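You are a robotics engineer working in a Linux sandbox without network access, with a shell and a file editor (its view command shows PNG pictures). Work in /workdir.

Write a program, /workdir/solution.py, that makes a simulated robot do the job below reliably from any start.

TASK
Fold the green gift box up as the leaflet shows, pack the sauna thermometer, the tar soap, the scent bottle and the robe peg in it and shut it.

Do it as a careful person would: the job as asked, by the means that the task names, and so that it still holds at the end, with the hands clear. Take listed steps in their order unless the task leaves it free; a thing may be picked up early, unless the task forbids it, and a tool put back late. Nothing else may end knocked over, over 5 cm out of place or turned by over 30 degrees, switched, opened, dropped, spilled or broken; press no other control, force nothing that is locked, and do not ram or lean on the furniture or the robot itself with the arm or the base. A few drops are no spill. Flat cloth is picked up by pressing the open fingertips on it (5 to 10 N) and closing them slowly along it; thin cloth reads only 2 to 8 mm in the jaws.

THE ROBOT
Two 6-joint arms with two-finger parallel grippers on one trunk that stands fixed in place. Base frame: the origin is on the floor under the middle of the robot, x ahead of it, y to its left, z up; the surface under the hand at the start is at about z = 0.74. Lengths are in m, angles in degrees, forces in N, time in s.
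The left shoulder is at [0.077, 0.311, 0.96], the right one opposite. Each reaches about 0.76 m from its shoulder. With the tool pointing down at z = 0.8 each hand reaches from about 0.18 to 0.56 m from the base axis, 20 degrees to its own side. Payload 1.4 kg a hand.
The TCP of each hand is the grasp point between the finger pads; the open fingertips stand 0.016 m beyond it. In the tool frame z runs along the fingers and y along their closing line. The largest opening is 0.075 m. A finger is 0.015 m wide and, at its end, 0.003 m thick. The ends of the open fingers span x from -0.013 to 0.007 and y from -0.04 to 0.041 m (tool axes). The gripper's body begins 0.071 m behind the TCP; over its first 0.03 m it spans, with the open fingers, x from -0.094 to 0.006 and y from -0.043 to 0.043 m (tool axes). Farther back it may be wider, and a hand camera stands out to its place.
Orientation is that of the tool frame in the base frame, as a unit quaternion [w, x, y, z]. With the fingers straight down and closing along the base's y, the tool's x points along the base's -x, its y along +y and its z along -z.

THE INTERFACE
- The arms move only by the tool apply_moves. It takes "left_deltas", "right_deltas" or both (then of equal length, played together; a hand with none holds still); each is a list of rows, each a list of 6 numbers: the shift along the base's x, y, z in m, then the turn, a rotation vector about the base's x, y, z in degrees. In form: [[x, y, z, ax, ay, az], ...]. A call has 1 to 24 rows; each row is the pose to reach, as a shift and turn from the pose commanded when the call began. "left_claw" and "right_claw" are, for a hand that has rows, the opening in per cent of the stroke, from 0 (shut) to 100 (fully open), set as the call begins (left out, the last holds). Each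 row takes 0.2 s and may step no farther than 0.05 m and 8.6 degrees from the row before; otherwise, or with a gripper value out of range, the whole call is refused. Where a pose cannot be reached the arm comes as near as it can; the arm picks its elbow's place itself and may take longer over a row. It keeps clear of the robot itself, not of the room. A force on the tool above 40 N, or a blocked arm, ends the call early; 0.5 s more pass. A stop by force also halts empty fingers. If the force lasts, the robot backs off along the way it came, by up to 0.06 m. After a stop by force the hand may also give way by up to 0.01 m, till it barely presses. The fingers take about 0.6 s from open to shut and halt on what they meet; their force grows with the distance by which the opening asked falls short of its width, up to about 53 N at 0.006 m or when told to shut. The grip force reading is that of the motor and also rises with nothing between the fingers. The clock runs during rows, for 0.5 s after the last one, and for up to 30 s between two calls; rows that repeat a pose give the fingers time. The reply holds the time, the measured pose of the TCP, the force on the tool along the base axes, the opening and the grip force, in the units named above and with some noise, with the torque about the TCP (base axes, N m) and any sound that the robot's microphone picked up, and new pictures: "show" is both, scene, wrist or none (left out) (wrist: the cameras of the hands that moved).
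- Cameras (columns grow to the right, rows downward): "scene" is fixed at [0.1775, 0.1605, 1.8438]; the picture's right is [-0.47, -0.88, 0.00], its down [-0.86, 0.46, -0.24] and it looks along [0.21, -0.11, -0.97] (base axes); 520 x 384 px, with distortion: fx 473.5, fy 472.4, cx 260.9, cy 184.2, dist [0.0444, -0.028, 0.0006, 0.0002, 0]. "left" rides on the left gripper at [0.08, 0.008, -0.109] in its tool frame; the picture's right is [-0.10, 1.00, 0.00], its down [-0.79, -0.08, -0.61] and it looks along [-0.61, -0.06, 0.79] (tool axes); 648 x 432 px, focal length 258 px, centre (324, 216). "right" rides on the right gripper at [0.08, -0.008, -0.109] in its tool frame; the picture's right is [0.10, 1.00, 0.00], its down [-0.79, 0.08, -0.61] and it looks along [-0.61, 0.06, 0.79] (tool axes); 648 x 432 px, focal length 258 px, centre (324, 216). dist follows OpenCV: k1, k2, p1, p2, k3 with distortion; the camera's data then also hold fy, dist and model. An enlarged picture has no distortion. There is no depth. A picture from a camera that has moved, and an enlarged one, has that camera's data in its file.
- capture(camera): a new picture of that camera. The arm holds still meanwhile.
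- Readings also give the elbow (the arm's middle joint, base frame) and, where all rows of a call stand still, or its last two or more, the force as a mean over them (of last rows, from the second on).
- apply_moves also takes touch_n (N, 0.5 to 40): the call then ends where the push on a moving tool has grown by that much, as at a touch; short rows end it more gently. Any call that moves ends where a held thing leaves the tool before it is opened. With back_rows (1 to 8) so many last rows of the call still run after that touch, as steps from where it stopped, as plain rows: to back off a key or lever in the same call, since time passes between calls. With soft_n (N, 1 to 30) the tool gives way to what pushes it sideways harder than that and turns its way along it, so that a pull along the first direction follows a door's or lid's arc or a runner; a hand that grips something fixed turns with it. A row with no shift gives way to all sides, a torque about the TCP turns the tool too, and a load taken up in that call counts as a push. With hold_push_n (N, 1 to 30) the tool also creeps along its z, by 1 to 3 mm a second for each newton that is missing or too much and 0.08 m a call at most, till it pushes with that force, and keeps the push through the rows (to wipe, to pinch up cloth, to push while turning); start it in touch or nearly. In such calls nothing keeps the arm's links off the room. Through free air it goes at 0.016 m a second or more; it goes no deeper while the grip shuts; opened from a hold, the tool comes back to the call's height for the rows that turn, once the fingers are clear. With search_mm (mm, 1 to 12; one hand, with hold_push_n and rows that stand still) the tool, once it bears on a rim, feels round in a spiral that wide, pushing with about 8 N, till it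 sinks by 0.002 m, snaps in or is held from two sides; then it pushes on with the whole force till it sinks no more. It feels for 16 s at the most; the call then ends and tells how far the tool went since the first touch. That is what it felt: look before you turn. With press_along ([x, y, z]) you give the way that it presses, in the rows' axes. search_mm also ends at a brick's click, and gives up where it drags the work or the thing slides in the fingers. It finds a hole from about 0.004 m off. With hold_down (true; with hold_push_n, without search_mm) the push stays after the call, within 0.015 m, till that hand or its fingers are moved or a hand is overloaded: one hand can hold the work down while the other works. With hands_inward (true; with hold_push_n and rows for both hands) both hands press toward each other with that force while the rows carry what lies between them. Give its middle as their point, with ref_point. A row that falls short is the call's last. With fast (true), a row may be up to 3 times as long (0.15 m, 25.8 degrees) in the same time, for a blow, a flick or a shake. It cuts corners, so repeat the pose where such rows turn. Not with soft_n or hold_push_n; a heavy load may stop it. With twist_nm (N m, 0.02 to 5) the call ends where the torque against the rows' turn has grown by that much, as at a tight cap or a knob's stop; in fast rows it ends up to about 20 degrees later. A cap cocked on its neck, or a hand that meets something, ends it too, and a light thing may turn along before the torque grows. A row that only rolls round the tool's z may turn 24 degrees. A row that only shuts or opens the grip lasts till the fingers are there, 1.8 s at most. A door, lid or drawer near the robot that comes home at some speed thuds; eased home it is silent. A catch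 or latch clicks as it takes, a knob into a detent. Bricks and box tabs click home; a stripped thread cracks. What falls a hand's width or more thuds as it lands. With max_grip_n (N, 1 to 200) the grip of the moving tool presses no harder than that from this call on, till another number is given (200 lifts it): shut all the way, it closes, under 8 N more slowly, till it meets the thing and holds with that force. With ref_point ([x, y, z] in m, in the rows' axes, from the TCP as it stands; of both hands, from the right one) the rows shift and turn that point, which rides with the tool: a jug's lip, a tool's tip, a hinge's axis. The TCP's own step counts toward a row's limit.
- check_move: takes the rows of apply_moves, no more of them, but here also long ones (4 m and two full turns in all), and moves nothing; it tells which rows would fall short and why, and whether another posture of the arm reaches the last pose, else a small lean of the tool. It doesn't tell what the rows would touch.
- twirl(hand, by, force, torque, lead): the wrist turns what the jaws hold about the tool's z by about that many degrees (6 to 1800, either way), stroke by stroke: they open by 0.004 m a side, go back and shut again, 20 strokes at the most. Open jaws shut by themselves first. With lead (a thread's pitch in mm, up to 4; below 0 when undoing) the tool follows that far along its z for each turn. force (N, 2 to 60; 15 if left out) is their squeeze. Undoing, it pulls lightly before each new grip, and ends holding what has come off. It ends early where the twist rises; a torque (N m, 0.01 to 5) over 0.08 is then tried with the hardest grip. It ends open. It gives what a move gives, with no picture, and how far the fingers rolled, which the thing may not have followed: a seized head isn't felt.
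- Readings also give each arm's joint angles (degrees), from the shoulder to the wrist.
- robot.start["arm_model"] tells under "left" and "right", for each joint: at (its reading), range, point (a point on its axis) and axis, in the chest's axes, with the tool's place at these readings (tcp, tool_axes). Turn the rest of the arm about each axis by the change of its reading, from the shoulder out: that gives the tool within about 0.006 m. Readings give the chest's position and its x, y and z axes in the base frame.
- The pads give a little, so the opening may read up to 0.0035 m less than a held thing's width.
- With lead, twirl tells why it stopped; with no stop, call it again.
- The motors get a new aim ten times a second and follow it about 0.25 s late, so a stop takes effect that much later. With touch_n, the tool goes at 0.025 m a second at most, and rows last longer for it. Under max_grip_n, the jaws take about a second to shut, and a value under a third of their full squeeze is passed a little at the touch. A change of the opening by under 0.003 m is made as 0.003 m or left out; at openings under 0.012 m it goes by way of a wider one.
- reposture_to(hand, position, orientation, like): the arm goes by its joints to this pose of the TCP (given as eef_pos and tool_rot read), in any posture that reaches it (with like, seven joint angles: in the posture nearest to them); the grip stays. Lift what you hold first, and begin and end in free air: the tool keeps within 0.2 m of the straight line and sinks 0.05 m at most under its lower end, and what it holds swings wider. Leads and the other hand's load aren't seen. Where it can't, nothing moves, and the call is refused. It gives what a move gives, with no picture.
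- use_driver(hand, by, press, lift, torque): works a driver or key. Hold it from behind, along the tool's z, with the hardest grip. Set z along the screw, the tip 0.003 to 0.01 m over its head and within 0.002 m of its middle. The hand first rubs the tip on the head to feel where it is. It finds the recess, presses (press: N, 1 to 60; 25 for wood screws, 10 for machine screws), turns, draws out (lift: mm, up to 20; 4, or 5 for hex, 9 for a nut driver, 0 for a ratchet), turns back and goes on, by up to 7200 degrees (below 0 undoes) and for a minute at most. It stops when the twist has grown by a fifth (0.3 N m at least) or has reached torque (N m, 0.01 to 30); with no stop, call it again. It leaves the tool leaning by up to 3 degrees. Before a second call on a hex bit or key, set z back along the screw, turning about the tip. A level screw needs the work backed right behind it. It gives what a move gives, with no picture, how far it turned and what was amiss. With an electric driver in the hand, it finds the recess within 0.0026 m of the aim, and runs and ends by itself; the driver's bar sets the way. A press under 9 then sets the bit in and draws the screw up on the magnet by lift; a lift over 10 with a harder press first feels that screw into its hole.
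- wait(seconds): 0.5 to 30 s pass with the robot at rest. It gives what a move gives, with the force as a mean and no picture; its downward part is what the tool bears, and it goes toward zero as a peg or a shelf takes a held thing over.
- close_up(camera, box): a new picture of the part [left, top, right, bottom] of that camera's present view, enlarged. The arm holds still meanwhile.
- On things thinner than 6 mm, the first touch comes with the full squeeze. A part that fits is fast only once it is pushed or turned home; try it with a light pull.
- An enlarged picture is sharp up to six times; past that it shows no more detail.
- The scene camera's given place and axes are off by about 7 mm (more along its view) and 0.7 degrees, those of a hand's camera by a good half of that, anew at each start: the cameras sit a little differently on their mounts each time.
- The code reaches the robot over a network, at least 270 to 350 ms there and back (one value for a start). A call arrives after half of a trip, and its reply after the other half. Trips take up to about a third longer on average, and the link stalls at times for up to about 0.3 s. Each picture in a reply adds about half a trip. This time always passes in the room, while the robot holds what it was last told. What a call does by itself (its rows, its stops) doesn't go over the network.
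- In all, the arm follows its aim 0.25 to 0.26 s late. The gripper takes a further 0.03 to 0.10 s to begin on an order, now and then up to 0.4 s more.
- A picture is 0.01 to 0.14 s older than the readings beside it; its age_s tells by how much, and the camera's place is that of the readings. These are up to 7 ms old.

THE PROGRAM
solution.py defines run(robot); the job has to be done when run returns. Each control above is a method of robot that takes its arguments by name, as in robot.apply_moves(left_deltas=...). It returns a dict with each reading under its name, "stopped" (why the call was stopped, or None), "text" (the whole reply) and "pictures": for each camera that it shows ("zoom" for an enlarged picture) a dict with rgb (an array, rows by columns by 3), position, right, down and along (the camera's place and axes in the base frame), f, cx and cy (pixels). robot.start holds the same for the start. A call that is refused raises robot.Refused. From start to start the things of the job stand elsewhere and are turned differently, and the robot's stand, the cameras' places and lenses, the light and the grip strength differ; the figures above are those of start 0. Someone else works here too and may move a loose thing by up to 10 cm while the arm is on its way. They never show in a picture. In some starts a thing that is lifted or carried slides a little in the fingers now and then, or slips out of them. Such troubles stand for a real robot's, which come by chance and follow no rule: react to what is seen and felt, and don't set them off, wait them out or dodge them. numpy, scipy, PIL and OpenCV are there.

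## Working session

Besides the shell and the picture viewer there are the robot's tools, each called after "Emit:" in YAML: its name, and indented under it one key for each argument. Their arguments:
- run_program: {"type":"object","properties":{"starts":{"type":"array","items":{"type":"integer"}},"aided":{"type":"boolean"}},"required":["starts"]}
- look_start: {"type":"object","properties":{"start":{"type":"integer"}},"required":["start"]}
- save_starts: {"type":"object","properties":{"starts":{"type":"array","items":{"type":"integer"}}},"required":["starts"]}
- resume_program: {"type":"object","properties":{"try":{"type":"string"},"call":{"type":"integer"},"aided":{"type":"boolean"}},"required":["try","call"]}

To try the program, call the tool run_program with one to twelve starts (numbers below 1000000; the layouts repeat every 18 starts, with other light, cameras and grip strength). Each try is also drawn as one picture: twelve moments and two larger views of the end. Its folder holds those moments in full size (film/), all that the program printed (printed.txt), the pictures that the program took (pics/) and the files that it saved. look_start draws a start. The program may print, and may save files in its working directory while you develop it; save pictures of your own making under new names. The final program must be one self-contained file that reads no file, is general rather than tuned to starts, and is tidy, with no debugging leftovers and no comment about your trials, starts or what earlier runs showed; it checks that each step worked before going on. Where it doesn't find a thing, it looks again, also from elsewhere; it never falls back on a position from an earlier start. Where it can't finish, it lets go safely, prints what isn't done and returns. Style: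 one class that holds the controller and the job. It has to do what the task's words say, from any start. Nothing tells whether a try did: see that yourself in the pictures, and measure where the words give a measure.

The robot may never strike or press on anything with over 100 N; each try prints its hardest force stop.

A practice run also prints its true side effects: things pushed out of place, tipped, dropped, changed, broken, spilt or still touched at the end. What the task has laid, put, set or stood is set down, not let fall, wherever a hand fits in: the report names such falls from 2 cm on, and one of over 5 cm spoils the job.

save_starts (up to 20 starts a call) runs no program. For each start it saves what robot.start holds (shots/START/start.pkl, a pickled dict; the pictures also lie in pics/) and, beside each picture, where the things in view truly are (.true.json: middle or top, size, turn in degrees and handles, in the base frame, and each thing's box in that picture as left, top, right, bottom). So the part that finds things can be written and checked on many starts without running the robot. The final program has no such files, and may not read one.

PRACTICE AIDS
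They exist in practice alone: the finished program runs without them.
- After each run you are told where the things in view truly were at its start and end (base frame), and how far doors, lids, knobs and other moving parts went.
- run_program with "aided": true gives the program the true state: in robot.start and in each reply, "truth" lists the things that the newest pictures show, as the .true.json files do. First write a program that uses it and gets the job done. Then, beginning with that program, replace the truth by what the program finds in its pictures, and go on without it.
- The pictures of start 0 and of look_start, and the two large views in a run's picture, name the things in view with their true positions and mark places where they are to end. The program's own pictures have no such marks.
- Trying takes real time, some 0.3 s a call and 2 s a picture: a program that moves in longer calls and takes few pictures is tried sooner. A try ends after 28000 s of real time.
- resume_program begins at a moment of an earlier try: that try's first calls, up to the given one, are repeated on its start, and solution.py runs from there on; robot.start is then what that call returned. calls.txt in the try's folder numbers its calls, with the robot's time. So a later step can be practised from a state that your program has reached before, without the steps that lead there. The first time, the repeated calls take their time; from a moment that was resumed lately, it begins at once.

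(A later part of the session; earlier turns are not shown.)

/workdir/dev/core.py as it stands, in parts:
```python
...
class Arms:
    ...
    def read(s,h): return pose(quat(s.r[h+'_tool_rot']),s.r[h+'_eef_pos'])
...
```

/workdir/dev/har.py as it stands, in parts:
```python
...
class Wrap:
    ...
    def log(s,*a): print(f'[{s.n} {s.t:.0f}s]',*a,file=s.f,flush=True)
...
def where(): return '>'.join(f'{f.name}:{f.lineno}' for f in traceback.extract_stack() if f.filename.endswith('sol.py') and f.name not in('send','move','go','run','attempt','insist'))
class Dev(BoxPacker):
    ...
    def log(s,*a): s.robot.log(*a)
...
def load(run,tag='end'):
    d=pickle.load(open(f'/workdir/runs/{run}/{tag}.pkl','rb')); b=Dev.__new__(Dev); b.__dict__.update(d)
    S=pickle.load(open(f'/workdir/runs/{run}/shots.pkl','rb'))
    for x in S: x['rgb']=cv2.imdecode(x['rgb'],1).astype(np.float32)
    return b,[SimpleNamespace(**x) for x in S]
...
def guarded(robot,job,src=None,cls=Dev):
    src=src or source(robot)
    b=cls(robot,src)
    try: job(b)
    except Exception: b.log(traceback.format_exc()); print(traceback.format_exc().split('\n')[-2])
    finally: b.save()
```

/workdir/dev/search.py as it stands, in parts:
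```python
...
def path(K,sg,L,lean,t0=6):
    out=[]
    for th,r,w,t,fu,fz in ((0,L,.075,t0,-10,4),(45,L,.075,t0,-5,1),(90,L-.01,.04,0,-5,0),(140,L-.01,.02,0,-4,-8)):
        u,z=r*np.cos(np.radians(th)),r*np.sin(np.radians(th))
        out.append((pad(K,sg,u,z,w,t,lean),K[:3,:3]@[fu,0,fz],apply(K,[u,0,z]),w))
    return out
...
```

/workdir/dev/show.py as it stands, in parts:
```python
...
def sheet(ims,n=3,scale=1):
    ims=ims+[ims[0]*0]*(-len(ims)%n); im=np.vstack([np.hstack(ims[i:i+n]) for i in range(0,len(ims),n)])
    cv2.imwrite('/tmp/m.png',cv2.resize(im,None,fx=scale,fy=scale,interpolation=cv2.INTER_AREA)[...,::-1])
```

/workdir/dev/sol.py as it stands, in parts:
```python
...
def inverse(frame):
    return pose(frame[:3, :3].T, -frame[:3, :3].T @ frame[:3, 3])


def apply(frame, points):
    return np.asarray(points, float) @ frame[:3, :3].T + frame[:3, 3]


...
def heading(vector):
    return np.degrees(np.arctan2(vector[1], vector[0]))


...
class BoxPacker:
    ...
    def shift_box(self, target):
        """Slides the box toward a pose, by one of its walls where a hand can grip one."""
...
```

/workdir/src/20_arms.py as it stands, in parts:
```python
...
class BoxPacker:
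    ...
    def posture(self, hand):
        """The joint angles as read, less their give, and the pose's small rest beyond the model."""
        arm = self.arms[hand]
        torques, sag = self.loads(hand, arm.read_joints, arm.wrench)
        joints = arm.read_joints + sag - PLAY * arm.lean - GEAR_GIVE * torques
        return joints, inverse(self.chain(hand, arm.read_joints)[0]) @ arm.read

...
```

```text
truly, at the start (base frame, m): green gift box middle [0.365, -0.073, 0.741], turned 163.0 degrees; sauna thermometer middle [0.505, 0.329, 0.752], turned 37.0 degrees; green gift box inside top [0.364, -0.075, 0.743], turned 163.0 degrees; tar soap middle [0.295, 0.256, 0.752], turned -58.0 degrees; scent bottle middle [0.448, -0.431, 0.752], turned -119.0 degrees; robe peg middle [0.493, -0.339, 0.755], turned 128.0 degrees; green gift box right front ear middle [0.275, 0.066, 0.741], turned to -0.0 degrees (shut 90.0, open 0.0); green gift box inner wall middle [0.41, 0.081, 0.741], turned to -0.0 degrees (shut 90.0, open 0.0); green gift box wall top middle [0.403, 0.055, 0.741], turned to -0.0 degrees (shut 90.0, open 0.0); green gift box back wall middle [0.334, -0.174, 0.741], turned to -0.0 degrees (shut 90.0, open 0.0); green gift box front wall middle [0.395, 0.029, 0.741], turned to -0.0 degrees (shut 90.0, open 0.0); green gift box right back ear middle [0.214, -0.138, 0.741], turned to 0.0 degrees (shut 90.0, open 0.0); green gift box lid middle [0.306, -0.271, 0.741], turned to 0.0 degrees (shut 90.0, open 0.0); green gift box right lid wing middle [0.194, -0.241, 0.741], turned to 0.0 degrees (shut 90.0, open 0.0); green gift box right side middle [0.244, -0.037, 0.741], turned to 0.0 degrees (shut 90.0, open 0.0); green gift box left back ear middle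 [0.455, -0.209, 0.741], turned to 0.0 degrees (shut 90.0, open 0.0)
truly, at the end (base frame, m): green gift box middle [0.343, 0.013, 0.741], turned -178.0 degrees; green gift box wall top middle [0.34, 0.091, 0.789], turned to 90.9 degrees (shut 90.0, open 0.0); green gift box front wall middle [0.34, 0.095, 0.766], turned to 89.4 degrees (shut 90.0, open 0.0); green gift box inner wall middle [0.341, 0.087, 0.766], turned to 88.2 degrees (shut 90.0, open 0.0); green gift box back wall middle [0.347, -0.07, 0.766], turned to 87.5 degrees (shut 90.0, open 0.0); green gift box lid flap middle [0.341, 0.083, 0.764], turned to 85.0 degrees (shut 90.0, open 0.0)
truly, parts that move: green gift box right front ear turns from 90 (shut) to 0 (open) degrees: -0 at the start, -77.8 to 162 on the way, 89.6 at the end; green gift box inner wall turns from 90 (shut) to 0 (open) degrees: -0 at the start, -0.5 to 111.3 on the way, 88.2 at the end; green gift box wall top turns from 90 (shut) to 0 (open) degrees: -0 at the start, -0.3 to 98 on the way, 90.9 at the end; green gift box back wall turns from 90 (shut) to 0 (open) degrees: -0 at the start, -1.5 to 90.5 on the way, 87.5 at the end; green gift box front wall turns from 90 (shut) to 0 (open) degrees: -0 at the start, -1.6 to 90.7 on the way, 89.4 at the end; green gift box right back ear turns from 90 (shut) to 0 (open) degrees: 0 at the start, -77.7 to 163.5 on the way, 89.5 at the end; green gift box lid turns from 90 (shut) to 0 (open) degrees: 0 at the start, -0.4 to 94.9 on the way, 94.7 at the end; green gift box right lid wing turns from 90 (shut) to 0 (open) degrees: 0 at the start, 0 to 169.3 on the way, 96.7 at the end

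start 12: the program ran to its end; ended at 1226 s after 519 calls; force stops 0; side effects: none; picture: runs/104_start12/film.png
truly, at the start (base frame, m): green gift box middle [0.404, 0.191, 0.741], turned -172.0 degrees; sauna thermometer middle [0.599, 0.398, 0.752], turned 109.0 degrees; green gift box inside top [0.404, 0.189, 0.743], turned -172.0 degrees; tar soap middle [0.409, 0.433, 0.752], turned -102.0 degrees; scent bottle middle [0.44, -0.223, 0.752], turned 104.0 degrees; robe peg middle [0.558, -0.327, 0.755], turned 171.0 degrees; green gift box right front ear middle [0.265, 0.28, 0.741], turned to -0.0 degrees (shut 90.0, open 0.0); green gift box right side middle [0.28, 0.174, 0.741], turned to 0.0 degrees (shut 90.0, open 0.0); green gift box front wall middle [0.39, 0.295, 0.741], turned to -0.0 degrees (shut 90.0, open 0.0); green gift box wall top middle [0.386, 0.323, 0.741], turned to -0.0 degrees (shut 90.0, open 0.0); green gift box inner wall middle [0.383, 0.349, 0.741], turned to -0.0 degrees (shut 90.0, open 0.0); green gift box right back ear middle [0.294, 0.069, 0.741], turned to 0.0 degrees (shut 90.0, open 0.0); green gift box back wall middle [0.419, 0.086, 0.741], turned to -0.0 degrees (shut 90.0, open 0.0); green gift box left front ear middle [0.514, 0.314, 0.741], turned to -0.0 degrees (shut 90.0, open 0.0); green gift box left side middle [0.529, 0.208, 0.741], turned to 0.0 degrees (shut 90.0, open 0.0); green gift box left back ear middle [0.543, 0.103, 0.741], turned to 0.0 degrees (shut 90.0, open 0.0)
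truly, at the end (base frame, m): green gift box middle [0.405, 0.228, 0.742], turned 172.0 degrees; sauna thermometer middle [0.599, 0.398, 0.752], turned 109.0 degrees; green gift box inside top [0.404, 0.226, 0.743], turned 172.0 degrees; tar soap middle [0.409, 0.433, 0.752], turned -102.0 degrees; scent bottle middle [0.434, -0.444, 0.752], turned 160.0 degrees; robe peg middle [0.558, -0.327, 0.755], turned 171.0 degrees; green gift box wall top middle [0.415, 0.306, 0.79], turned to 81.6 degrees (shut 90.0, open 0.0); green gift box inner wall middle [0.415, 0.302, 0.767], turned to 97.5 degrees (shut 90.0, open 0.0); green gift box front wall middle [0.416, 0.309, 0.766], turned to 89.5 degrees (shut 90.0, open 0.0); green gift box right side middle [0.305, 0.241, 0.766], turned to 91.4 degrees (shut 90.0, open 0.0); green gift box lid flap middle [0.364, -0.072, 0.742], turned to 0.4 degrees (shut 90.0, open 0.0); green gift box lid middle [0.377, 0.024, 0.741], turned to 0.0 degrees (shut 90.0, open 0.0); green gift box left lid wing middle [0.47, 0.008, 0.76], turned to 98.4 degrees (shut 90.0, open 0.0); green gift box left side middle [0.505, 0.214, 0.766], turned to 90.3 degrees (shut 90.0, open 0.0); green gift box right back ear middle [0.321, 0.161, 0.765], turned to 91.6 degrees (shut 90.0, open 0.0); green gift box left back ear middle [0.468, 0.139, 0.765], turned to 86.4 degrees (shut 90.0, open 0.0)
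truly, parts that move: green gift box right front ear turns from 90 (shut) to 0 (open) degrees: -0 at the start, -74.5 to 164.6 on the way, 89.6 at the end; green gift box right side turns from 90 (shut) to 0 (open) degrees: 0 at the start, 0 to 159.7 on the way, 91.4 at the end; green gift box front wall turns from 90 (shut) to 0 (open) degrees: -0 at the start, -0.1 to 90.7 on the way, 89.5 at the end; green gift box wall top turns from 90 (shut) to 0 (open) degrees: -0 at the start, -0.2 to 98.3 on the way, 81.6 at the end; green gift box inner wall turns from 90 (shut) to 0 (open) degrees: -0 at the start, -1.2 to 106.4 on the way, 97.5 at the end; green gift box right back ear turns from 90 (shut) to 0 (open) degrees: 0 at the start, -74.5 to 162.6 on the way, 91.6 at the end; green gift box back wall turns from 90 (shut) to 0 (open) degrees: -0 at the start, -0.8 to 0.2 on the way, -0 at the end; green gift box left front ear turns from 90 (shut) to 0 (open) degrees: -0 at the start, -73.5 to 160.4 on the way, 89.6 at the end
sol.Unfinished: the near wing is not folded up

start 13: the program did not end by itself; ended at 146 s after 64 calls; force stops 0; side effects: none; picture: runs/104_start13/film.png
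truly, at the start (base frame, m): green gift box middle [0.316, -0.011, 0.741], turned 172.0 degrees; sauna thermometer middle [0.388, 0.331, 0.752], turned 103.0 degrees; green gift box inside top [0.316, -0.013, 0.743], turned 172.0 degrees; tar soap middle [0.252, 0.268, 0.752], turned -169.0 degrees; scent bottle middle [0.36, -0.403, 0.752], turned -164.0 degrees; robe peg middle [0.615, -0.389, 0.755], turned 8.0 degrees; green gift box back wall middle [0.301, -0.116, 0.741], turned to -0.0 degrees (shut 90.0, open 0.0); green gift box lid middle [0.287, -0.216, 0.741], turned to 0.0 degrees (shut 90.0, open 0.0); green gift box right front ear middle [0.208, 0.113, 0.741], turned to -0.0 degrees (shut 90.0, open 0.0); green gift box left back ear middle [0.426, -0.134, 0.741], turned to 0.0 degrees (shut 90.0, open 0.0); green gift box front wall middle [0.332, 0.093, 0.741], turned to -0.0 degrees (shut 90.0, open 0.0); green gift box right back ear middle [0.177, -0.098, 0.741], turned to 0.0 degrees (shut 90.0, open 0.0); green gift box wall top middle [0.335, 0.12, 0.741], turned to -0.0 degrees (shut 90.0, open 0.0); green gift box left lid wing middle [0.401, -0.235, 0.741], turned to 0.0 degrees (shut 90.0, open 0.0); green gift box inner wall middle [0.339, 0.147, 0.741], turned to -0.0 degrees (shut 90.0, open 0.0); green gift box right side middle [0.192, 0.006, 0.741], turned to 0.0 degrees (shut 90.0, open 0.0)
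truly, at the end (base frame, m): green gift box middle [0.316, -0.011, 0.741], turned 172.0 degrees; sauna thermometer middle [0.388, 0.331, 0.752], turned 103.0 degrees; green gift box inside top [0.316, -0.013, 0.743], turned 172.0 degrees; tar soap middle [0.252, 0.268, 0.752], turned -169.0 degrees; scent bottle middle [0.36, -0.403, 0.752], turned -164.0 degrees; robe peg middle [0.615, -0.389, 0.755], turned 8.0 degrees; green gift box lid flap middle [0.273, -0.311, 0.741], turned to 0.0 degrees (shut 90.0, open 0.0); green gift box lid middle [0.287, -0.216, 0.741], turned to 0.0 degrees (shut 90.0, open 0.0); green gift box left lid wing middle [0.401, -0.235, 0.741], turned to 0.0 degrees (shut 90.0, open 0.0); green gift box right lid wing middle [0.172, -0.202, 0.741], turned to 0.0 degrees (shut 90.0, open 0.0); green gift box inner wall middle [0.339, 0.147, 0.741], turned to -0.0 degrees (shut 90.0, open 0.0); green gift box wall top middle [0.335, 0.12, 0.741], turned to -0.0 degrees (shut 90.0, open 0.0); green gift box back wall middle [0.301, -0.116, 0.741], turned to -0.0 degrees (shut 90.0, open 0.0); green gift box left back ear middle [0.426, -0.134, 0.741], turned to 0.0 degrees (shut 90.0, open 0.0); green gift box right front ear middle [0.208, 0.113, 0.741], turned to -0.0 degrees (shut 90.0, open 0.0); green gift box front wall middle [0.332, 0.093, 0.741], turned to -0.0 degrees (shut 90.0, open 0.0)
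truly, parts that move: green gift box back wall turns from 90 (shut) to 0 (open) degrees: -0 at the start, -0 to -0 on the way, -0 at the end; green gift box lid turns from 90 (shut) to 0 (open) degrees: 0 at the start, 0 to 0 on the way, 0 at the end; green gift box right front ear turns from 90 (shut) to 0 (open) degrees: -0 at the start, -0 to -0 on the way, -0 at the end; green gift box left back ear turns from 90 (shut) to 0 (open) degrees: 0 at the start, 0 to 0 on the way, 0 at the end; green gift box front wall turns from 90 (shut) to 0 (open) degrees: -0 at the start, -0 to -0 on the way, -0 at the end; green gift box right back ear turns from 90 (shut) to 0 (open) degrees: 0 at the start, 0 to 0 on the way, 0 at the end; green gift box wall top turns from 90 (shut) to 0 (open) degrees: -0 at the start, -0 to -0 on the way, -0 at the end; green gift box left lid wing turns from 90 (shut) to 0 (open) degrees: 0 at the start, 0 to 0 on the way, 0 at the end

start 16: the program ran to its end; ended at 1314 s after 557 calls; force stops 0; side effects: none; picture: runs/104_start16/film.png
truly, at the start (base frame, m): green gift box middle [0.424, -0.039, 0.741], turned 161.0 degrees; sauna thermometer middle [0.564, 0.272, 0.752], turned 8.0 degrees; green gift box inside top [0.424, -0.041, 0.743], turned 161.0 degrees; tar soap middle [0.442, 0.314, 0.752], turned -45.0 degrees; scent bottle middle [0.527, -0.314, 0.752], turned -89.0 degrees; robe peg middle [0.3, -0.457, 0.755], turned -117.0 degrees; green gift box lid middle [0.359, -0.234, 0.741], turned to 0.0 degrees (shut 90.0, open 0.0); green gift box back wall middle [0.39, -0.139, 0.741], turned to -0.0 degrees (shut 90.0, open 0.0); green gift box right lid wing middle [0.248, -0.201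, 0.741], turned to 0.0 degrees (shut 90.0, open 0.0); green gift box right back ear middle [0.272, -0.099, 0.741], turned to 0.0 degrees (shut 90.0, open 0.0); green gift box lid flap middle [0.328, -0.326, 0.741], turned to 0.0 degrees (shut 90.0, open 0.0); green gift box left lid wing middle [0.467, -0.274, 0.741], turned to 0.0 degrees (shut 90.0, open 0.0); green gift box left back ear middle [0.51, -0.178, 0.741], turned to 0.0 degrees (shut 90.0, open 0.0); green gift box right front ear middle [0.339, 0.103, 0.741], turned to -0.0 degrees (shut 90.0, open 0.0); green gift box right side middle [0.305, 0.001, 0.741], turned to 0.0 degrees (shut 90.0, open 0.0); green gift box left side middle [0.543, -0.079, 0.741], turned to 0.0 degrees (shut 90.0, open 0.0)
truly, at the end (base frame, m): green gift box middle [0.367, 0.003, 0.741], turned -179.0 degrees; green gift box wall top middle [0.366, 0.081, 0.79], turned to 80.9 degrees (shut 90.0, open 0.0); green gift box front wall middle [0.366, 0.084, 0.766], turned to 89.5 degrees (shut 90.0, open 0.0); green gift box back wall middle [0.368, -0.08, 0.766], turned to 87.6 degrees (shut 90.0, open 0.0); green gift box inner wall middle [0.366, 0.077, 0.767], turned to 98.1 degrees (shut 90.0, open 0.0); green gift box lid flap middle [0.366, 0.073, 0.763], turned to 84.8 degrees (shut 90.0, open 0.0); green gift box left back ear middle [0.442, -0.075, 0.765], turned to 89.4 degrees (shut 90.0, open 0.0); green gift box lid middle [0.367, -0.004, 0.786], turned to 94.9 degrees (shut 90.0, open 0.0)
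truly, parts that move: green gift box lid turns from 90 (shut) to 0 (open) degrees: 0 at the start, -0.2 to 94.9 on the way, 94.9 at the end; green gift box back wall turns from 90 (shut) to 0 (open) degrees: -0 at the start, -1.4 to 90.6 on the way, 87.6 at the end; green gift box right lid wing turns from 90 (shut) to 0 (open) degrees: 0 at the start, 0 to 163.8 on the way, 94.4 at the end; green gift box right back ear turns from 90 (shut) to 0 (open) degrees: 0 at the start, -75.9 to 162.6 on the way, 89.5 at the end; green gift box lid flap turns from 90 (shut) to 0 (open) degrees: 0 at the start, 0 to 115.3 on the way, 84.8 at the end; green gift box left lid wing turns from 90 (shut) to 0 (open) degrees: 0 at the start, 0 to 171.1 on the way, 98.3 at the end; green gift box left back ear turns from 90 (shut) to 0 (open) degrees: 0 at the start, -73.8 to 157.6 on the way, 89.4 at the end; green gift box right front ear turns from 90 (shut) to 0 (open) degrees: -0 at the start, -75.9 to 161.1 on the way, 89.6 at the end

start 17: the program ran to its end; ended at 235 s after 89 calls; force stops 0; side effects: none; picture: runs/104_start17/film.png
truly, at the start (base frame, m): green gift box middle [0.257, 0.26, 0.741], turned -121.0 degrees; sauna thermometer middle [0.057, 0.525, 0.752], turned 85.0 degrees; green gift box inside top [0.258, 0.259, 0.743], turned -121.0 degrees; tar soap middle [0.196, 0.553, 0.752], turned -101.0 degrees; scent bottle middle [0.358, -0.057, 0.752], turned 43.0 degrees; robe peg middle [0.501, -0.034, 0.755], turned 138.0 degrees; green gift box left side middle [0.321, 0.368, 0.741], turned to 0.0 degrees (shut 90.0, open 0.0); green gift box front wall middle [0.166, 0.314, 0.741], turned to -0.0 degrees (shut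 90.0, open 0.0); green gift box back wall middle [0.348, 0.206, 0.741], turned to -0.0 degrees (shut 90.0, open 0.0); green gift box wall top middle [0.143, 0.328, 0.741], turned to -0.0 degrees (shut 90.0, open 0.0); green gift box left front ear middle [0.229, 0.423, 0.741], turned to -0.0 degrees (shut 90.0, open 0.0); green gift box left back ear middle [0.412, 0.314, 0.741], turned to 0.0 degrees (shut 90.0, open 0.0); green gift box right side middle [0.193, 0.152, 0.741], turned to 0.0 degrees (shut 90.0, open 0.0); green gift box inner wall middle [0.119, 0.342, 0.741], turned to -0.0 degrees (shut 90.0, open 0.0); green gift box right back ear middle [0.283, 0.099, 0.741], turned to 0.0 degrees (shut 90.0, open 0.0); green gift box lid middle [0.434, 0.155, 0.741], turned to 0.0 degrees (shut 90.0, open 0.0)
truly, at the end (base frame, m): green gift box middle [0.257, 0.26, 0.741], turned -121.0 degrees; sauna thermometer middle [0.057, 0.525, 0.752], turned 85.0 degrees; green gift box inside top [0.258, 0.259, 0.743], turned -121.0 degrees; tar soap middle [0.196, 0.553, 0.752], turned -101.0 degrees; scent bottle middle [0.358, -0.057, 0.752], turned 43.0 degrees; robe peg middle [0.501, -0.034, 0.755], turned 138.0 degrees; green gift box left side middle [0.321, 0.368, 0.741], turned to 0.0 degrees (shut 90.0, open 0.0); green gift box left front ear middle [0.229, 0.423, 0.741], turned to -0.0 degrees (shut 90.0, open 0.0); leaflet middle [0.483, 0.5, 0.873], turned -47.0 degrees; green gift box left back ear middle [0.412, 0.314, 0.741], turned to 0.0 degrees (shut 90.0, open 0.0); green gift box front wall middle [0.166, 0.314, 0.741], turned to -0.0 degrees (shut 90.0, open 0.0); green gift box wall top middle [0.143, 0.328, 0.741], turned to -0.0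 degrees (shut 90.0, open 0.0); green gift box inner wall middle [0.119, 0.342, 0.741], turned to -0.0 degrees (shut 90.0, open 0.0); green gift box back wall middle [0.348, 0.206, 0.741], turned to -0.0 degrees (shut 90.0, open 0.0); green gift box left lid wing middle [0.496, 0.252, 0.741], turned to 0.0 degrees (shut 90.0, open 0.0); green gift box right side middle [0.193, 0.152, 0.741], turned to 0.0 degrees (shut 90.0, open 0.0)
truly, parts that move: green gift box left side turns from 90 (shut) to 0 (open) degrees: 0 at the start, 0 to 0 on the way, 0 at the end; green gift box front wall turns from 90 (shut) to 0 (open) degrees: -0 at the start, -0 to -0 on the way, -0 at the end; green gift box back wall turns from 90 (shut) to 0 (open) degrees: -0 at the start, -0 to -0 on the way, -0 at the end; green gift box wall top turns from 90 (shut) to 0 (open) degrees: -0 at the start, -0 to -0 on the way, -0 at the end; green gift box left front ear turns from 90 (shut) to 0 (open) degrees: -0 at the start, -0 to -0 on the way, -0 at the end; green gift box left back ear turns from 90 (shut) to 0 (open) degrees: 0 at the start, 0 to 0 on the way, 0 at the end; green gift box right side turns from 90 (shut) to 0 (open) degrees: 0 at the start, 0 to 0 on the way, 0 at the end; green gift box inner wall turns from 90 (shut) to 0 (open) degrees: -0 at the start, -0 to -0 on the way, -0 at the end
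sol.Unfinished: the sauna thermometer is nowhere to be seen
```

```bash
cd /workdir; free -m; nproc; cat /sys/fs/cgroup/memory.max /sys/fs/cgroup/memory.peak /sys/fs/cgroup/memory.events 2>/dev/null; tools/sm 104; for s in 4 6; do cat runs/104_start$s/printed.txt | tail -5; tail -3 runs/104_start$s/log.txt; ls runs/104_start$s; done
```

```text
               total        used        free      shared  buff/cache   available
Mem:            3984         387        1210          13        2644        3597
Swap:              0           0           0
2
== 104_start11 s0@60 s1@96 s2@100 s3@140 s4@176 s5@219 s6@260 s7@311 s8@346 s9@381 s10@404 s11@414 s12@429 s13@445 s14@461 s15@477 s16@533 s17@534 end@534 
[502 1169s] TROUBLE the box is not where it was | act:1694>shut_lid:1674>check_box:963
== 104_start12 s0@64 s1@76 s2@79 s3@119 s4@198 s5@241 s6@282 s7@333 s8@369 end@519 
sol.Unfinished: the near wing is not folded up
== 104_start13 
== 104_start16 s0@59 s1@97 s2@101 s3@141 s4@176 s5@219 s6@260 s7@331 s8@366 s9@425 s10@448 s11@458 s12@473 s13@489 s14@505 s15@521 s16@556 s17@557 end@557 
== 104_start17 end@89 
sol.Unfinished: the sauna thermometer is nowhere to be seen
== 104_start4 
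== 104_start5 s0@61 s1@85 s2@88 s3@128 s4@164 s5@207 s6@248 s7@299 s8@335 s9@370 s10@393 s11@403 s12@419 s13@436 s14@451 end@502 
sol.Unfinished: the robe peg is nowhere to be seen
== 104_start6 
== 104_start7 s0@61 s1@125 s2@128 s3@168 end@724 
[102 253s] TROUBLE the scent bottle is not in the fingers | bring:1270>carry:1234
[176 413s] TROUBLE stopped in row 10 (left hand): the held thing left the tool | observe:973>travel:596>send:555
[194 447s] TROUBLE stopped in row 1 (left hand): the force on the tool passed its limit at 40 N (the readings are from after the stop) | observe:973>travel:596>send:555
[230 517s] TROUBLE the box is not where it was | shift_box:1153>approach:1169>check_box:963
[248 554s] TROUBLE stopped in row 3 (left hand): the force on the tool passed its limit at 40 N (the readings are from after the stop) | observe:973>travel:596>send:555
[265 580s] TROUBLE the box is not where it was | shift_box:1153>approach:1169>check_box:963
[286 626s] TROUBLE stopped in row 17 (right hand): the arm was blocked (arm near the robot's body) | fold:1422>nip:1339>approach:1167>travel:596>send:555
[298 649s] TROUBLE the box is not where it was | shift_box:1153>approach:1169>check_box:963
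== 104_start8 s0@61 s1@134 s2@137 s3@169 s4@204 s5@247 s6@288 s7@359 s8@394 s9@453 s10@476 s11@486 s12@501 s13@517 s14@533 s15@549 s16@584 s17@585 end@585 
[89 225s] TROUBLE the tar soap is not in the fingers | bring:1270>carry:1234
== 104_start9 
[60 137s] align [-4.7639  4.1528] -3.39
[60 137s] cal 20 20 [2.2 4.1 5. ]
[60 137s] align [-4.7793  4.1437] -3.4
calls.txt
film
film.png
log.txt
pics
printed.txt
solution.py
[64 150s] align [ 2.7331 -1.5431] -0.05
[64 150s] cal 20 20 [2.1 4.7 4.7]
[64 150s] align [ 2.7397 -1.5689] -0.05
calls.txt
film
film.png
log.txt
pics
printed.txt
solution.py
```

```bash
cd /workdir; dmesg 2>/dev/null | tail -5; N=45 tools/lg 104_start5 | tail -32; grep -n "thing e peg" runs/104_start5/log.txt | head; N=200 tools/lg 104_start7 | head -50
```

```text
[239 578s] seen 0.396,0.019,180 e-1,1,-0.1 nfe=91(-4) nbe=91(+4) ffe=91(-5)
[248 597s] seen 0.397,0.019,180 e-1,0,0.1 ns=92 nfe=91(-5) nbe=91(+4) ffe=91(-4)
[258 619s] seen 0.397,0.020,180 e-1,-0,0.0 wt=8 iw=-1(+5)
[268 644s] seen 0.397,0.020,180 e-1,0,0.1 front=26 wt=10(+4) iw=2
[285 678s] TEXT ['heard: click, click'] rows 4 <genexpr>:1712>fold_front:1603>act:1600>roll_front:1570>go_front:1489
[292 690s] seen 0.397,0.020,180 e-1,1,0.2 front=90 wt=82(+14) iw=98(-5)
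[299 707s] seen 0.397,0.020,180 e-0,1,0.2 
[309 729s] seen 0.348,0.202,180 e0,0,0.2 
[319 751s] seen 0.350,0.202,180 e-0,0,0.3 fw=12
[335 787s] seen 0.349,0.203,180 e-0,-0,0.1 fw=100
[345 808s] seen 0.382,0.231,175 e0,0,0.3 
[355 830s] seen 0.380,0.232,175 e0,0,0.2 nw=11
[370 863s] seen 0.381,0.232,174 e0,0,0.3 nw=96
[380 884s] seen 0.382,0.231,174 e0,-1,0.3 flap=15
[393 914s] seen 0.382,0.231,174 e0,-1,0.2 flap=59
[403 938s] seen 0.352,0.004,180 e-0,0,0.1 
[405 944s] thing ometer 1 0.82 err 2,-1,0 at 0.44,0.49 tilt 0
[416 968s] thing ometer 1 0.87 err -6,-1,-1 at 0.40,-0.00 tilt 0
[419 973s] seen 0.352,0.004,180 e-1,0,0.1 
[422 983s] thing r soap 1 0.80 err -5,-2,1 at 0.33,0.50 tilt 0
[433 1008s] thing r soap 1 0.92 err -2,-1,0 at 0.34,-0.02 tilt 0
[436 1014s] seen 0.352,0.004,180 e-1,0,0.1 
[438 1020s] thing bottle 1 0.87 err 1,-5,-1 at 0.30,-0.44 tilt 0
[448 1043s] thing bottle 1 0.97 err 3,-1,0 at 0.29,0.00 tilt 0
[451 1049s] seen 0.352,0.004,180 e-1,0,0.1 
[453 1055s] thing be peg 1 0.91 err 2,-2,54 at 0.46,-0.42 tilt 0
[463 1076s] thing be peg 1 0.62 
[475 1094s] thing be peg 8 0.60 
[490 1118s] thing be peg 10 0.59 
[502 1138s] thing be peg 8 0.59 
sol.Unfinished: the robe peg is nowhere to be seen
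s0@61 s1@85 s2@88 s3@128 s4@164 s5@207 s6@248 s7@299 s8@335 s9@370 s10@393 s11@403 s12@419 s13@436 s14@451 end@502 
== 104_start7
[61 139s] cal 20 19 [ 1.8  4.2 89.8]
[61 139s] cal 20 20 [1.7 3.6 4.1]
[61 139s] cal 20 20 [1.7 3.7 4.1]
[61 139s] thing ometer 8 0.87 err -1,-4,-1 at 0.41,0.41 tilt 0
[61 139s] thing r soap 8 0.90 err -2,-4,0 at 0.31,0.31 tilt 0
[61 139s] thing bottle 8 0.83 err -0,4,1 at 0.32,-0.36 tilt 0
[61 139s] thing be peg 8 0.78 err 1,4,-136 at 0.56,-0.27 tilt 0
[63 173s] thing be peg 1 0.53 
[75 190s] thing be peg 8 0.78 err -3,5,-136 at 0.56,-0.27 tilt 0
[86 217s] thing be peg 1 0.93 err -3,3,-171 at 0.44,-0.46 tilt 0
[88 222s] thing r soap 1 0.87 err -2,-2,0 at 0.31,0.31 tilt 0
[98 241s] thing r soap 1 0.86 err -0,-4,0 at 0.30,0.52 tilt 0
[100 246s] thing bottle 1 0.87 err -0,2,-0 at 0.32,-0.35 tilt 0
[102 253s] TROUBLE the scent bottle is not in the fingers | attempt:1704>bring:1270>carry:1234
[111 267s] thing bottle 1 0.79 err -24,3,-180 at 0.27,-0.35 tilt 0
[113 271s] thing bottle 1 0.85 err -0,3,1 at 0.24,-0.35 tilt 0
[115 274s] thing bottle 1 0.85 err -0,3,0 at 0.24,-0.35 tilt 0
[125 294s] thing bottle 1 0.86 err -2,3,-1 at 0.30,-0.48 tilt 0
[128 301s] seen 0.333,0.042,187 e-1,0,0.0 
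[136 317s] seen 0.379,0.027,184 e-0,0,-0.1 
[144 333s] seen 0.369,0.030,185 e0,0,0.0 
[154 355s] seen 0.370,0.029,185 e-1,-0,-0.0 fs=13
[168 391s] seen 0.370,0.031,186 e-0,-0,-0.0 fs=89 ffe=-35 fbe=-35
[170 398s] check err -3,4,0.0
[176 413s] TEXT ['stopped in row 10 (left hand): the held thing left the tool; the commanded pose is now the measured one'] rows 15 <genexpr>:1712>fold_edge:1428>fold:1420>place_box:1163><genexpr>:171
[176 413s] TROUBLE stopped in row 10 (left hand): the held thing left the tool; the commanded pose is now the measured one | attempt:1704>observe:973>travel:596>send:555
[186 429s] seen 0.381,0.083,180 e-0,-0,-0.0 
[188 435s] check err -11,-6,-0.2
[194 447s] TEXT ['stopped in row 1 (left hand): the force on the tool passed its limit at 40 N (the readings are from after the stop); the commanded pose is now the measured one'] rows 15 <genexpr>:17
[194 447s] TROUBLE stopped in row 1 (left hand): the force on the tool passed its limit at 40 N (the readings are from after the stop); the commanded pose is now the measured one | attempt:1704>observ
[196 450s] TEXT ['stopped in row 3 (left hand): the force on the tool passed its limit at 40 N (the readings are from after the stop); the commanded pose is now the measured one'] rows 5 <genexpr>:171
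[201 457s] TEXT ['stopped in row 1 (left hand): the force on the tool passed its limit at 40 N (the readings are from after the stop); the commanded pose is now the measured one'] rows 2 <genexpr>:171
[208 469s] seen 0.373,0.035,173 e-0,-1,0.0 
[218 490s] seen 0.321,0.137,183 e-2,-12,1.7 ns=0(-15) nbe=0(+8)
[220 496s] check err -9,-16,-1.8
[228 512s] seen 0.322,0.129,183 e-1,-13,1.3 ns=0(-15) nfe=1(-9) nbe=0(+9)
[230 517s] check err -8,-32,-5.1
[230 517s] TROUBLE the box is not where it was | attempt:1704>shift_box:1153>approach:1169>check_box:963
[240 535s] seen 0.328,0.130,184 e-0,-1,-0.0 
[242 541s] check err -12,-5,-0.6
[248 554s] TEXT ['stopped in row 3 (left hand): the force on the tool passed its limit at 40 N (the readings are from after the stop); the commanded pose is now the measured one'] rows 15 <genexpr>:17
[248 554s] TROUBLE stopped in row 3 (left hand): the force on the tool passed its limit at 40 N (the readings are from after the stop); the commanded pose is now the measured one | attempt:1704>observ
[250 557s] TEXT ['stopped in row 4 (left hand): the force on the tool passed its limit at 40 N (the readings are from after the stop); the commanded pose is now the measured one'] rows 5 <genexpr>:171
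[254 562s] TEXT ['stopped in row 3 (left hand): the force on the tool passed its limit at 40 N (the readings are from after the stop); the commanded pose is now the measured one'] rows 4 <genexpr>:171
[258 568s] TEXT ['stopped in row 4 (left hand): the force on the tool passed its limit at 40 N (the readings are from after the stop); the commanded pose is now the measured one'] rows 4 <genexpr>:171
[263 574s] seen 0.312,0.144,183 e21,-18,4.9 ns=0(+111) nfe=1(+19) nbe=0(-16)
[265 580s] check err -5,-36,-9.2
[265 580s] TROUBLE the box is not where it was | attempt:1704>shift_box:1153>approach:1169>check_box:963
[275 597s] seen 0.311,0.153,183 e-0,-1,-0.0 
```

```bash
cd /workdir; tools/wl 104_start7 98 103; tools/wl 104_start7 168 210 | cut -c1-150; tools/wl 104_start8 85 92; tools/wl 104_start5 453 464
```

```text
98 241s] thing r soap 1 0.86 err -0,-4,0 at 0.30,0.52 tilt 0
100 246s] thing bottle 1 0.87 err -0,2,-0 at 0.32,-0.35 tilt 0
101 carr31 b[0 0] r[2 2 -1]w58
102 carr32 b[0 0] r[3 1 -2]w0
102 253s] TROUBLE the scent bottle is not in the fingers | attempt:1704><lambda>:1293>bring:1270>carry:1234
103 let_11 b[0 0] l[2 0 1]w75
168 391s] seen 0.370,0.031,186 e-0,-0,-0.0 fs=89 ffe=-35 fbe=-35
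168 391s] MARK s3
170 398s] check err -3,4,0.0
171 shif54 b[0 0] l[1 0 1]w30
172 shif55 b[2 0] l[1 0 -3]w2
173 shif56 b[-6 -2] l[0 -1 0]w2
174 shif58 b[4 -2] l[0 -1 1]w28
175 shif59 b[4 -2] l[-12 6 -40]w28
176 413s] TEXT ['stopped in row 10 (left hand): the held thing left the tool; the commanded pose is now the measured one'] rows 15 <genexpr>:1712>fold
176 413s] TROUBLE stopped in row 10 (left hand): the held thing left the tool; the commanded pose is now the measured one | attempt:1704>observe:973>t
177 let_11 fs=79 b[4 -52] l[3 -1 -3]w20
178 let_14 b[4 -52] l[3 -1 -1]w20
179 let_11 b[4 -52] r[0 0 1]w20
180 let_14 b[4 -52] r[1 0 0]w20
186 429s] seen 0.381,0.083,180 e-0,-0,-0.0 
188 435s] check err -11,-6,-0.2
189 shif54 b[0 0] l[0 1 1]w30
190 shif55 fs=90 b[2 0] l[1 1 -2]w2
191 shif56 b[9 47] l[-1 1 3]w2
192 shif58 b[6 -3] l[1 1 0]w28
193 shif59 b[6 -3] l[-24 18 -13]w28
194 447s] TEXT ['stopped in row 1 (left hand): the force on the tool passed its limit at 40 N (the readings are from after the stop); the commanded po
194 447s] TROUBLE stopped in row 1 (left hand): the force on the tool passed its limit at 40 N (the readings are from after the stop); the commanded p
195 let_11 b[6 -3] l[4 -2 0]w48
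196 450s] TEXT ['stopped in row 3 (left hand): the force on the tool passed its limit at 40 N (the readings are from after the stop); the commanded po
196 let_14 b[6 -3] l[0 0 0]w48
197 let_11 b[6 -3] r[0 0 0]w20
198 let_14 b[6 -3] r[1 -1 0]w20
199 let_11 b[6 -3] l[-6 4 19]w48
200 let_14 b[6 -3] l[-27 16 7]w48
201 457s] TEXT ['stopped in row 1 (left hand): the force on the tool passed its limit at 40 N (the readings are from after the stop); the commanded po
201 let_11 b[6 -3] r[0 0 0]w20
202 let_14 b[6 -3] r[2 -1 -1]w20
208 469s] seen 0.373,0.035,173 e-0,-1,0.0 
85 212s] thing ometer 1 0.90 err 0,-5,-1 at 0.45,0.47 tilt 0
87 217s] thing r soap 1 0.87 err 5,-2,-1 at 0.37,0.33 tilt 0
88 carr31 b[0 0] l[1 0 -1]w71
89 carr32 b[0 0] l[2 0 -3]w0
89 225s] TROUBLE the tar soap is not in the fingers | attempt:1704><lambda>:1293>bring:1270>carry:1234
90 let_11 b[0 0] l[2 0 -3]w20
91 let_14 b[0 0] l[1 0 1]w20
92 let_11 b[0 0] r[-2 0 0]w74
453 1055s] thing be peg 1 0.91 err 2,-2,54 at 0.46,-0.42 tilt 0
454 carr31 b[1 -1] r[0 2 -2]w54
455 carr32 b[1 0] r[3 1 -5]w31
456 carr35 b[1 -1] r[2 0 -1]w31
458 carr38 b[1 0] r[0 0 12]w31
459 carr39 b[1 0] r[0 -2 18]w31
460 carr40 b[1 0] r[-1 -2 13]w40
461 carr41 b[1 0] r[1 1 -2]w40
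462 brin71 b[1 0] r[0 0 -1]w75
463 1076s] thing be peg 1 0.62 
```

```bash
cd /workdir; cat dev/show.py; ls runs/104_start7/film runs/104_start7/pics | head -40
```

```text
from har import *
def overlay(b,s,box,angles):
    m=b.drawn(inverse(b.camera(s))@box,angles); im=np.clip(s.rgb*1.2,0,255).astype(np.uint8)
    im[cv2.morphologyEx(m,cv2.MORPH_GRADIENT,np.ones((2,2)))>0]=(255,0,0); return im
def sheet(ims,n=3,scale=1):
    ims=ims+[ims[0]*0]*(-len(ims)%n); im=np.vstack([np.hstack(ims[i:i+n]) for i in range(0,len(ims),n)])
    cv2.imwrite('/tmp/m.png',cv2.resize(im,None,fx=scale,fy=scale,interpolation=cv2.INTER_AREA)[...,::-1])
runs/104_start7/film:
00_0s.png
01_43s.png
02_92s.png
03_139s.png
04_234s.png
05_329s.png
06_512s.png
07_708s.png
08_876s.png
09_1027s.png
10_1272s.png
11_1483s.png

runs/104_start7/pics:
000_left.json
000_left.png
000_right.json
000_right.png
000_scene.json
000_scene.png
002_left.json
002_left.png
003_right.json
003_right.png
006_left.json
006_left.png
007_right.json
007_right.png
009_left.json
009_left.png
010_right.json
010_right.png
013_left.json
013_left.png
014_right.json
014_right.png
019_zoom.json
019_zoom.png
022_left.json
```

```bash
cd /workdir; cat > /tmp/t.py <<'E'
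from show import *
b,S=load('104_start7')
for s in S:
    if 165<=s.n<=190: print(s.n,s.hand,s.tip[:3,3],s.posture[0].round(), s.where[-60:])
print(b.stations['near side'][:3,3], b.leaflet[:3,3], heading(b.leaflet[:,0]))
ims=[np.clip(s.rgb*1.2,0,255).astype(np.uint8) for s in S if s.n in(170,188)]
ims.append(cv2.resize(cv2.imread('runs/104_start7/film/06_512s.png')[...,::-1],(648,432)))
ims.append(cv2.resize(cv2.imread('runs/104_start7/pics/000_scene.png')[...,::-1],(648,432)))
sheet(ims,2)
E
tools/py /tmp/t.py
```

```text
167 left [0.358  0.15   0.9112] [ 33.  20.  92.  64.  90. -40.] :1712>fold_edge:1428>achieve:1722><genexpr>:1712>observe:974
168 right [ 0.3904 -0.1885  0.9117] [ 24.  22.  90.  65.  88. -60.] :1712>fold_edge:1428>achieve:1722><genexpr>:1712>observe:974
170 left [0.4714 0.0414 0.8116] [ 37.  65.  38.  72.  91. -46.] 720><lambda>:1163>shift_box:1153>approach:1169>check_box:960
185 left [0.3912 0.1483 0.91  ] [ 31.  26.  84.  66.  90. -55.] :1420>place_box:1163>achieve:1722><genexpr>:1712>observe:974
186 right [ 0.3505 -0.1863  0.9081] [ 26.  16.  99.  63.  87. -46.] :1420>place_box:1163>achieve:1722><genexpr>:1712>observe:974
188 left [0.4835 0.0823 0.8119] [ 32.  58.  52.  66.  90. -57.] 720><lambda>:1163>shift_box:1153>approach:1169>check_box:960
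[0.379 0.031 0.74 ] [0.56  0.048 0.74 ] 12.0
```

View /tmp/m.png

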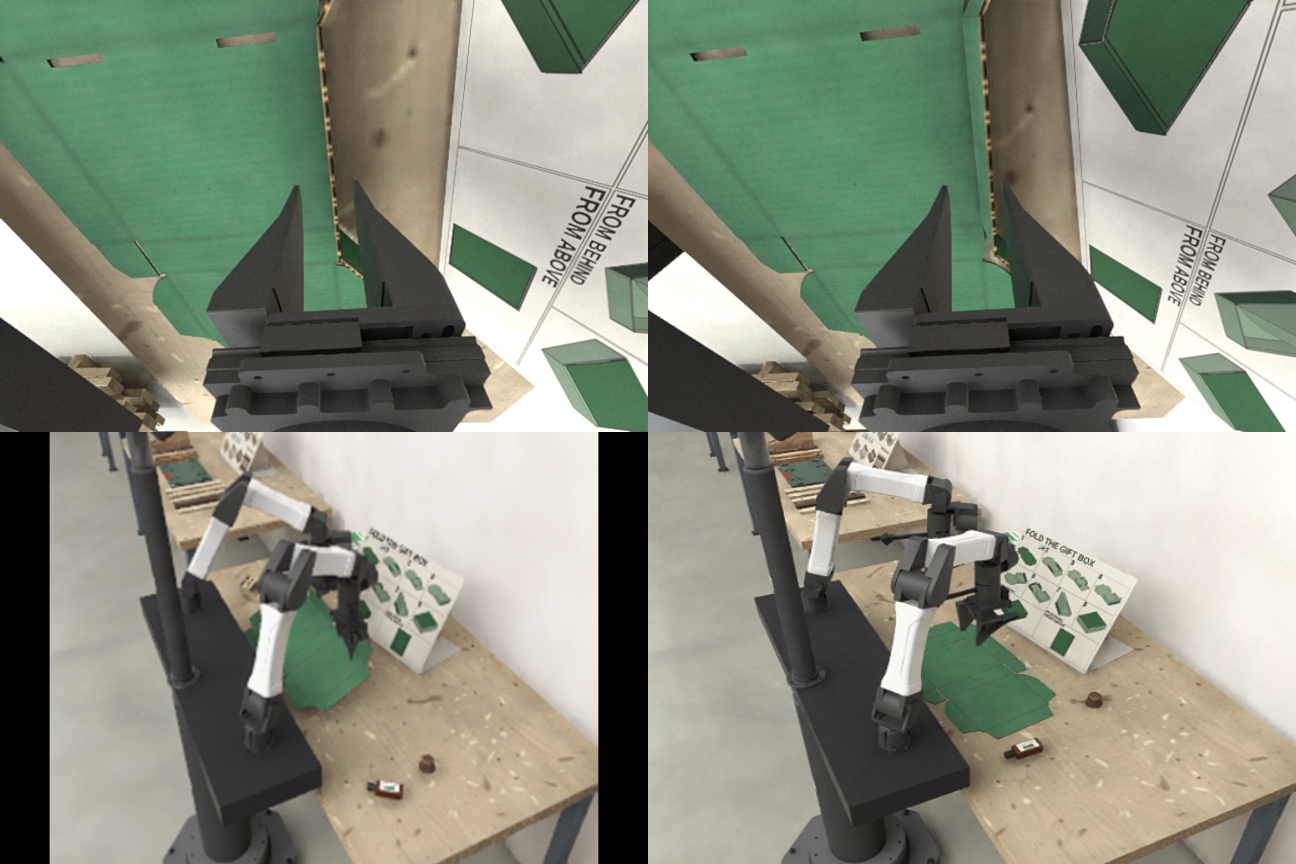

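```bash
cd /workdir; cat > solution.py <<'E'
import sys; sys.path.insert(0,'/workdir/dev')
from har import *
class D(Dev):
    def send(s,paths,options):
        try: super().send(paths,options)
        finally:
            a=s.arms[L]; s.log('J',a.read_joints.round(),a.joints.round(),a.read[:3,3],a.asked[:3,3],s.reply['left_contact_force'])
            if 'shift_box' in where() and 'approach' not in where(): s.robot.capture(camera='left')
    def job(s):
        s.shift_box(s.stations['near side']); s.robot.capture(camera='scene')
def run(robot): guarded(robot, D.job, cls=D)
E
```

```text
(no output)
```

Emit:
resume_program:
  try: "104_start7"
  call: 168
  aided: true

```text
start 7: the program ran to its end; ended at 411 s after 13 calls; force stops 0; side effects: none; picture: runs/105_start7/film.png
truly, at the start (base frame, m): green gift box middle [0.347, 0.041, 0.741], turned -173.0 degrees; sauna thermometer middle [0.426, 0.404, 0.752], turned -173.0 degrees; green gift box inside top [0.347, 0.04, 0.743], turned -173.0 degrees; tar soap middle [0.325, 0.31, 0.752], turned -125.0 degrees; scent bottle middle [0.332, -0.353, 0.752], turned 179.0 degrees; robe peg middle [0.576, -0.272, 0.755], turned 136.0 degrees; green gift box back wall middle [0.359, -0.064, 0.741], turned to -0.0 degrees (shut 90.0, open 0.0); green gift box lid middle [0.37, -0.164, 0.741], turned to 0.0 degrees (shut 90.0, open 0.0); green gift box right back ear middle [0.234, -0.078, 0.741], turned to 0.0 degrees (shut 90.0, open 0.0); green gift box right lid wing middle [0.256, -0.18, 0.741], turned to 0.0 degrees (shut 90.0, open 0.0); green gift box front wall middle [0.334, 0.146, 0.741], turned to -0.0 degrees (shut 90.0, open 0.0); green gift box wall top middle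 [0.331, 0.174, 0.741], turned to -0.0 degrees (shut 90.0, open 0.0); green gift box inner wall middle [0.328, 0.2, 0.741], turned to -0.0 degrees (shut 90.0, open 0.0); green gift box lid flap middle [0.381, -0.259, 0.741], turned to 0.0 degrees (shut 90.0, open 0.0); green gift box right front ear middle [0.21, 0.134, 0.741], turned to -0.0 degrees (shut 90.0, open 0.0); green gift box right side middle [0.222, 0.027, 0.741], turned to 0.0 degrees (shut 90.0, open 0.0)
truly, at the end (base frame, m): green gift box middle [0.389, 0.033, 0.742], turned 173.0 degrees; green gift box inside top [0.388, 0.031, 0.743], turned 173.0 degrees; scent bottle middle [0.311, -0.477, 0.752], turned 143.0 degrees; robe peg middle [0.448, -0.459, 0.755], turned 171.0 degrees; green gift box left side middle [0.49, 0.02, 0.766], turned to 88.9 degrees (shut 90.0, open 0.0); green gift box left back ear middle [0.492, -0.081, 0.765], turned to -34.8 degrees (shut 90.0, open 0.0); green gift box left front ear middle [0.519, 0.119, 0.765], turned to -34.8 degrees (shut 90.0, open 0.0); green gift box front wall middle [0.402, 0.138, 0.742], turned to 0.0 degrees (shut 90.0, open 0.0); green gift box back wall middle [0.375, -0.072, 0.742], turned to -0.1 degrees (shut 90.0, open 0.0); green gift box wall top middle [0.406, 0.165, 0.742], turned to -0.1 degrees (shut 90.0, open 0.0); leaflet middle [0.672, 0.061, 0.873], turned -79.0 degrees; green gift box inner wall middle [0.409, 0.192, 0.742], turned to 0.1 degrees (shut 90.0, open 0.0); green gift box left lid wing middle [0.477, -0.189, 0.742], turned to 0.2 degrees (shut 90.0, open 0.0); green gift box right side middle [0.264, 0.049, 0.742], turned to 0.1 degrees (shut 90.0, open 0.0); green gift box lid middle [0.362, -0.172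, 0.741], turned to 0.1 degrees (shut 90.0, open 0.0); green gift box right back ear middle [0.251, -0.055, 0.742], turned to 0.1 degrees (shut 90.0, open 0.0)
truly, parts that move: green gift box back wall turns from 90 (shut) to 0 (open) degrees: -0 at the start, -0.3 to 0.1 on the way, -0.1 at the end; green gift box lid turns from 90 (shut) to 0 (open) degrees: 0 at the start, 0 to 0.1 on the way, 0.1 at the end; green gift box right back ear turns from 90 (shut) to 0 (open) degrees: 0 at the start, 0 to 0.1 on the way, 0.1 at the end; green gift box right lid wing turns from 90 (shut) to 0 (open) degrees: 0 at the start, 0 to 0.1 on the way, 0.1 at the end; green gift box front wall turns from 90 (shut) to 0 (open) degrees: -0 at the start, -0 to 0.1 on the way, 0 at the end; green gift box wall top turns from 90 (shut) to 0 (open) degrees: -0 at the start, -0.1 to -0 on the way, -0.1 at the end; green gift box inner wall turns from 90 (shut) to 0 (open) degrees: -0 at the start, -0 to 0.2 on the way, 0.1 at the end; green gift box lid flap turns from 90 (shut) to 0 (open) degrees: 0 at the start, 0 to 0.1 on the way, 0.1 at the end
```

```bash
cd /workdir; cat runs/105_start7/log.txt | cut -c1-220
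```

```text
[169 397s] J [ 37.  65.  37.  73.  91. -46.] [ 36.  66.  37.  77.  90. -49.] [0.4808 0.024  0.8353] [0.4817 0.0226 0.837 ] [4.8, -2.3, 0.3]
[170 397s] check err -3,4,-0.1
[171 399s] ~ shif54  b[0 0] l[0 1 3]w30
[171 399s] J [ 37.  67.  45.  63.  91. -46.] [ 36.  68.  45.  68.  90. -49.] [0.4805 0.0235 0.7863] [0.4777 0.0257 0.7757] [3.8, -2.1, 1.5]
[173 403s] ~ shif55  b[3 -1] l[2 0 -2]w2
[173 403s] J [ 37.  67.  46.  63.  91. -46.] [ 36.  68.  45.  68.  90. -49.] [0.4783 0.0244 0.7807] [0.4777 0.0257 0.7757] [0.9, -0.2, 1.7]
[175 406s] ~ shif56  b[-5 -3] l[0 -1 -1]w2
[175 406s] J [ 39.  73.  33.  69.  91. -56.] [ 38.  74.  32.  74.  90. -59.] [0.4879 0.0032 0.7834] [0.4862 0.0024 0.7804] [-5.0, 5.0, -0.9]
[177 408s] ~ shif58  b[5 -3] l[0 -1 1]w28
[177 408s] J [ 39.  74.  32.  70.  91. -57.] [ 38.  74.  32.  74.  90. -59.] [0.4886 0.0029 0.7851] [0.4862 0.0024 0.7804] [-5.7, 4.3, 0.9]
[179 410s] ~ shif59  b[5 -3] l[-11 5 -37]w28
[179 410s] J [ 39.  76.  23.  74.  91. -57.] [ 38.  77.  14.  89.  90. -59.] [ 0.4979 -0.0041  0.8041] [0.4862 0.0024 0.8367] [-26.4, 20.0, -6.2]
[181 410s] MARK end
```

```bash
cd /workdir; cat > /tmp/t.py <<'E'
from show import *
b,S=load('104_start5')
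print(b.arms[L].limits.T)
ims=[np.clip(s.rgb*1.2,0,255).astype(np.uint8) for s in S if s.n in(448,453,463,466)]
for s in S:
    if s.n in (448,453,463):
        print(s.n,{k[-6:]:(apply(inverse(s.tbox),s.truth[k]['centre']).round(3),s.truth[k]['tilt']) for k in THINGS if k in s.truth})
sheet(ims,2)
E
tools/py /tmp/t.py
```

```text
[[-148.  -88.    2.  -88.    2. -118.]
 [ 173.  118.  175.   88.  178.  118.]]
448 {'ometer': (([-0.045,  0.   ,  0.015]), 0), 'r soap': (([0.012, 0.019, 0.015]), 0), 'bottle': (([0.062, 0.004, 0.015]), 0), 'be peg': (([-0.11 ,  0.42 ,  0.015]), 0)}
453 {'ometer': (([-0.045,  0.   ,  0.015]), 0), 'r soap': (([0.012, 0.019, 0.015]), 0), 'bottle': (([0.062, 0.004, 0.015]), 0), 'be peg': (([-0.11 ,  0.42 ,  0.015]), 0)}
463 {'ometer': (([-0.045,  0.   ,  0.015]), 0), 'r soap': (([0.012, 0.019, 0.015]), 0), 'bottle': (([0.062, 0.004, 0.015]), 0), 'be peg': (([ 0.012, -0.039,  0.028]), 42)}
```

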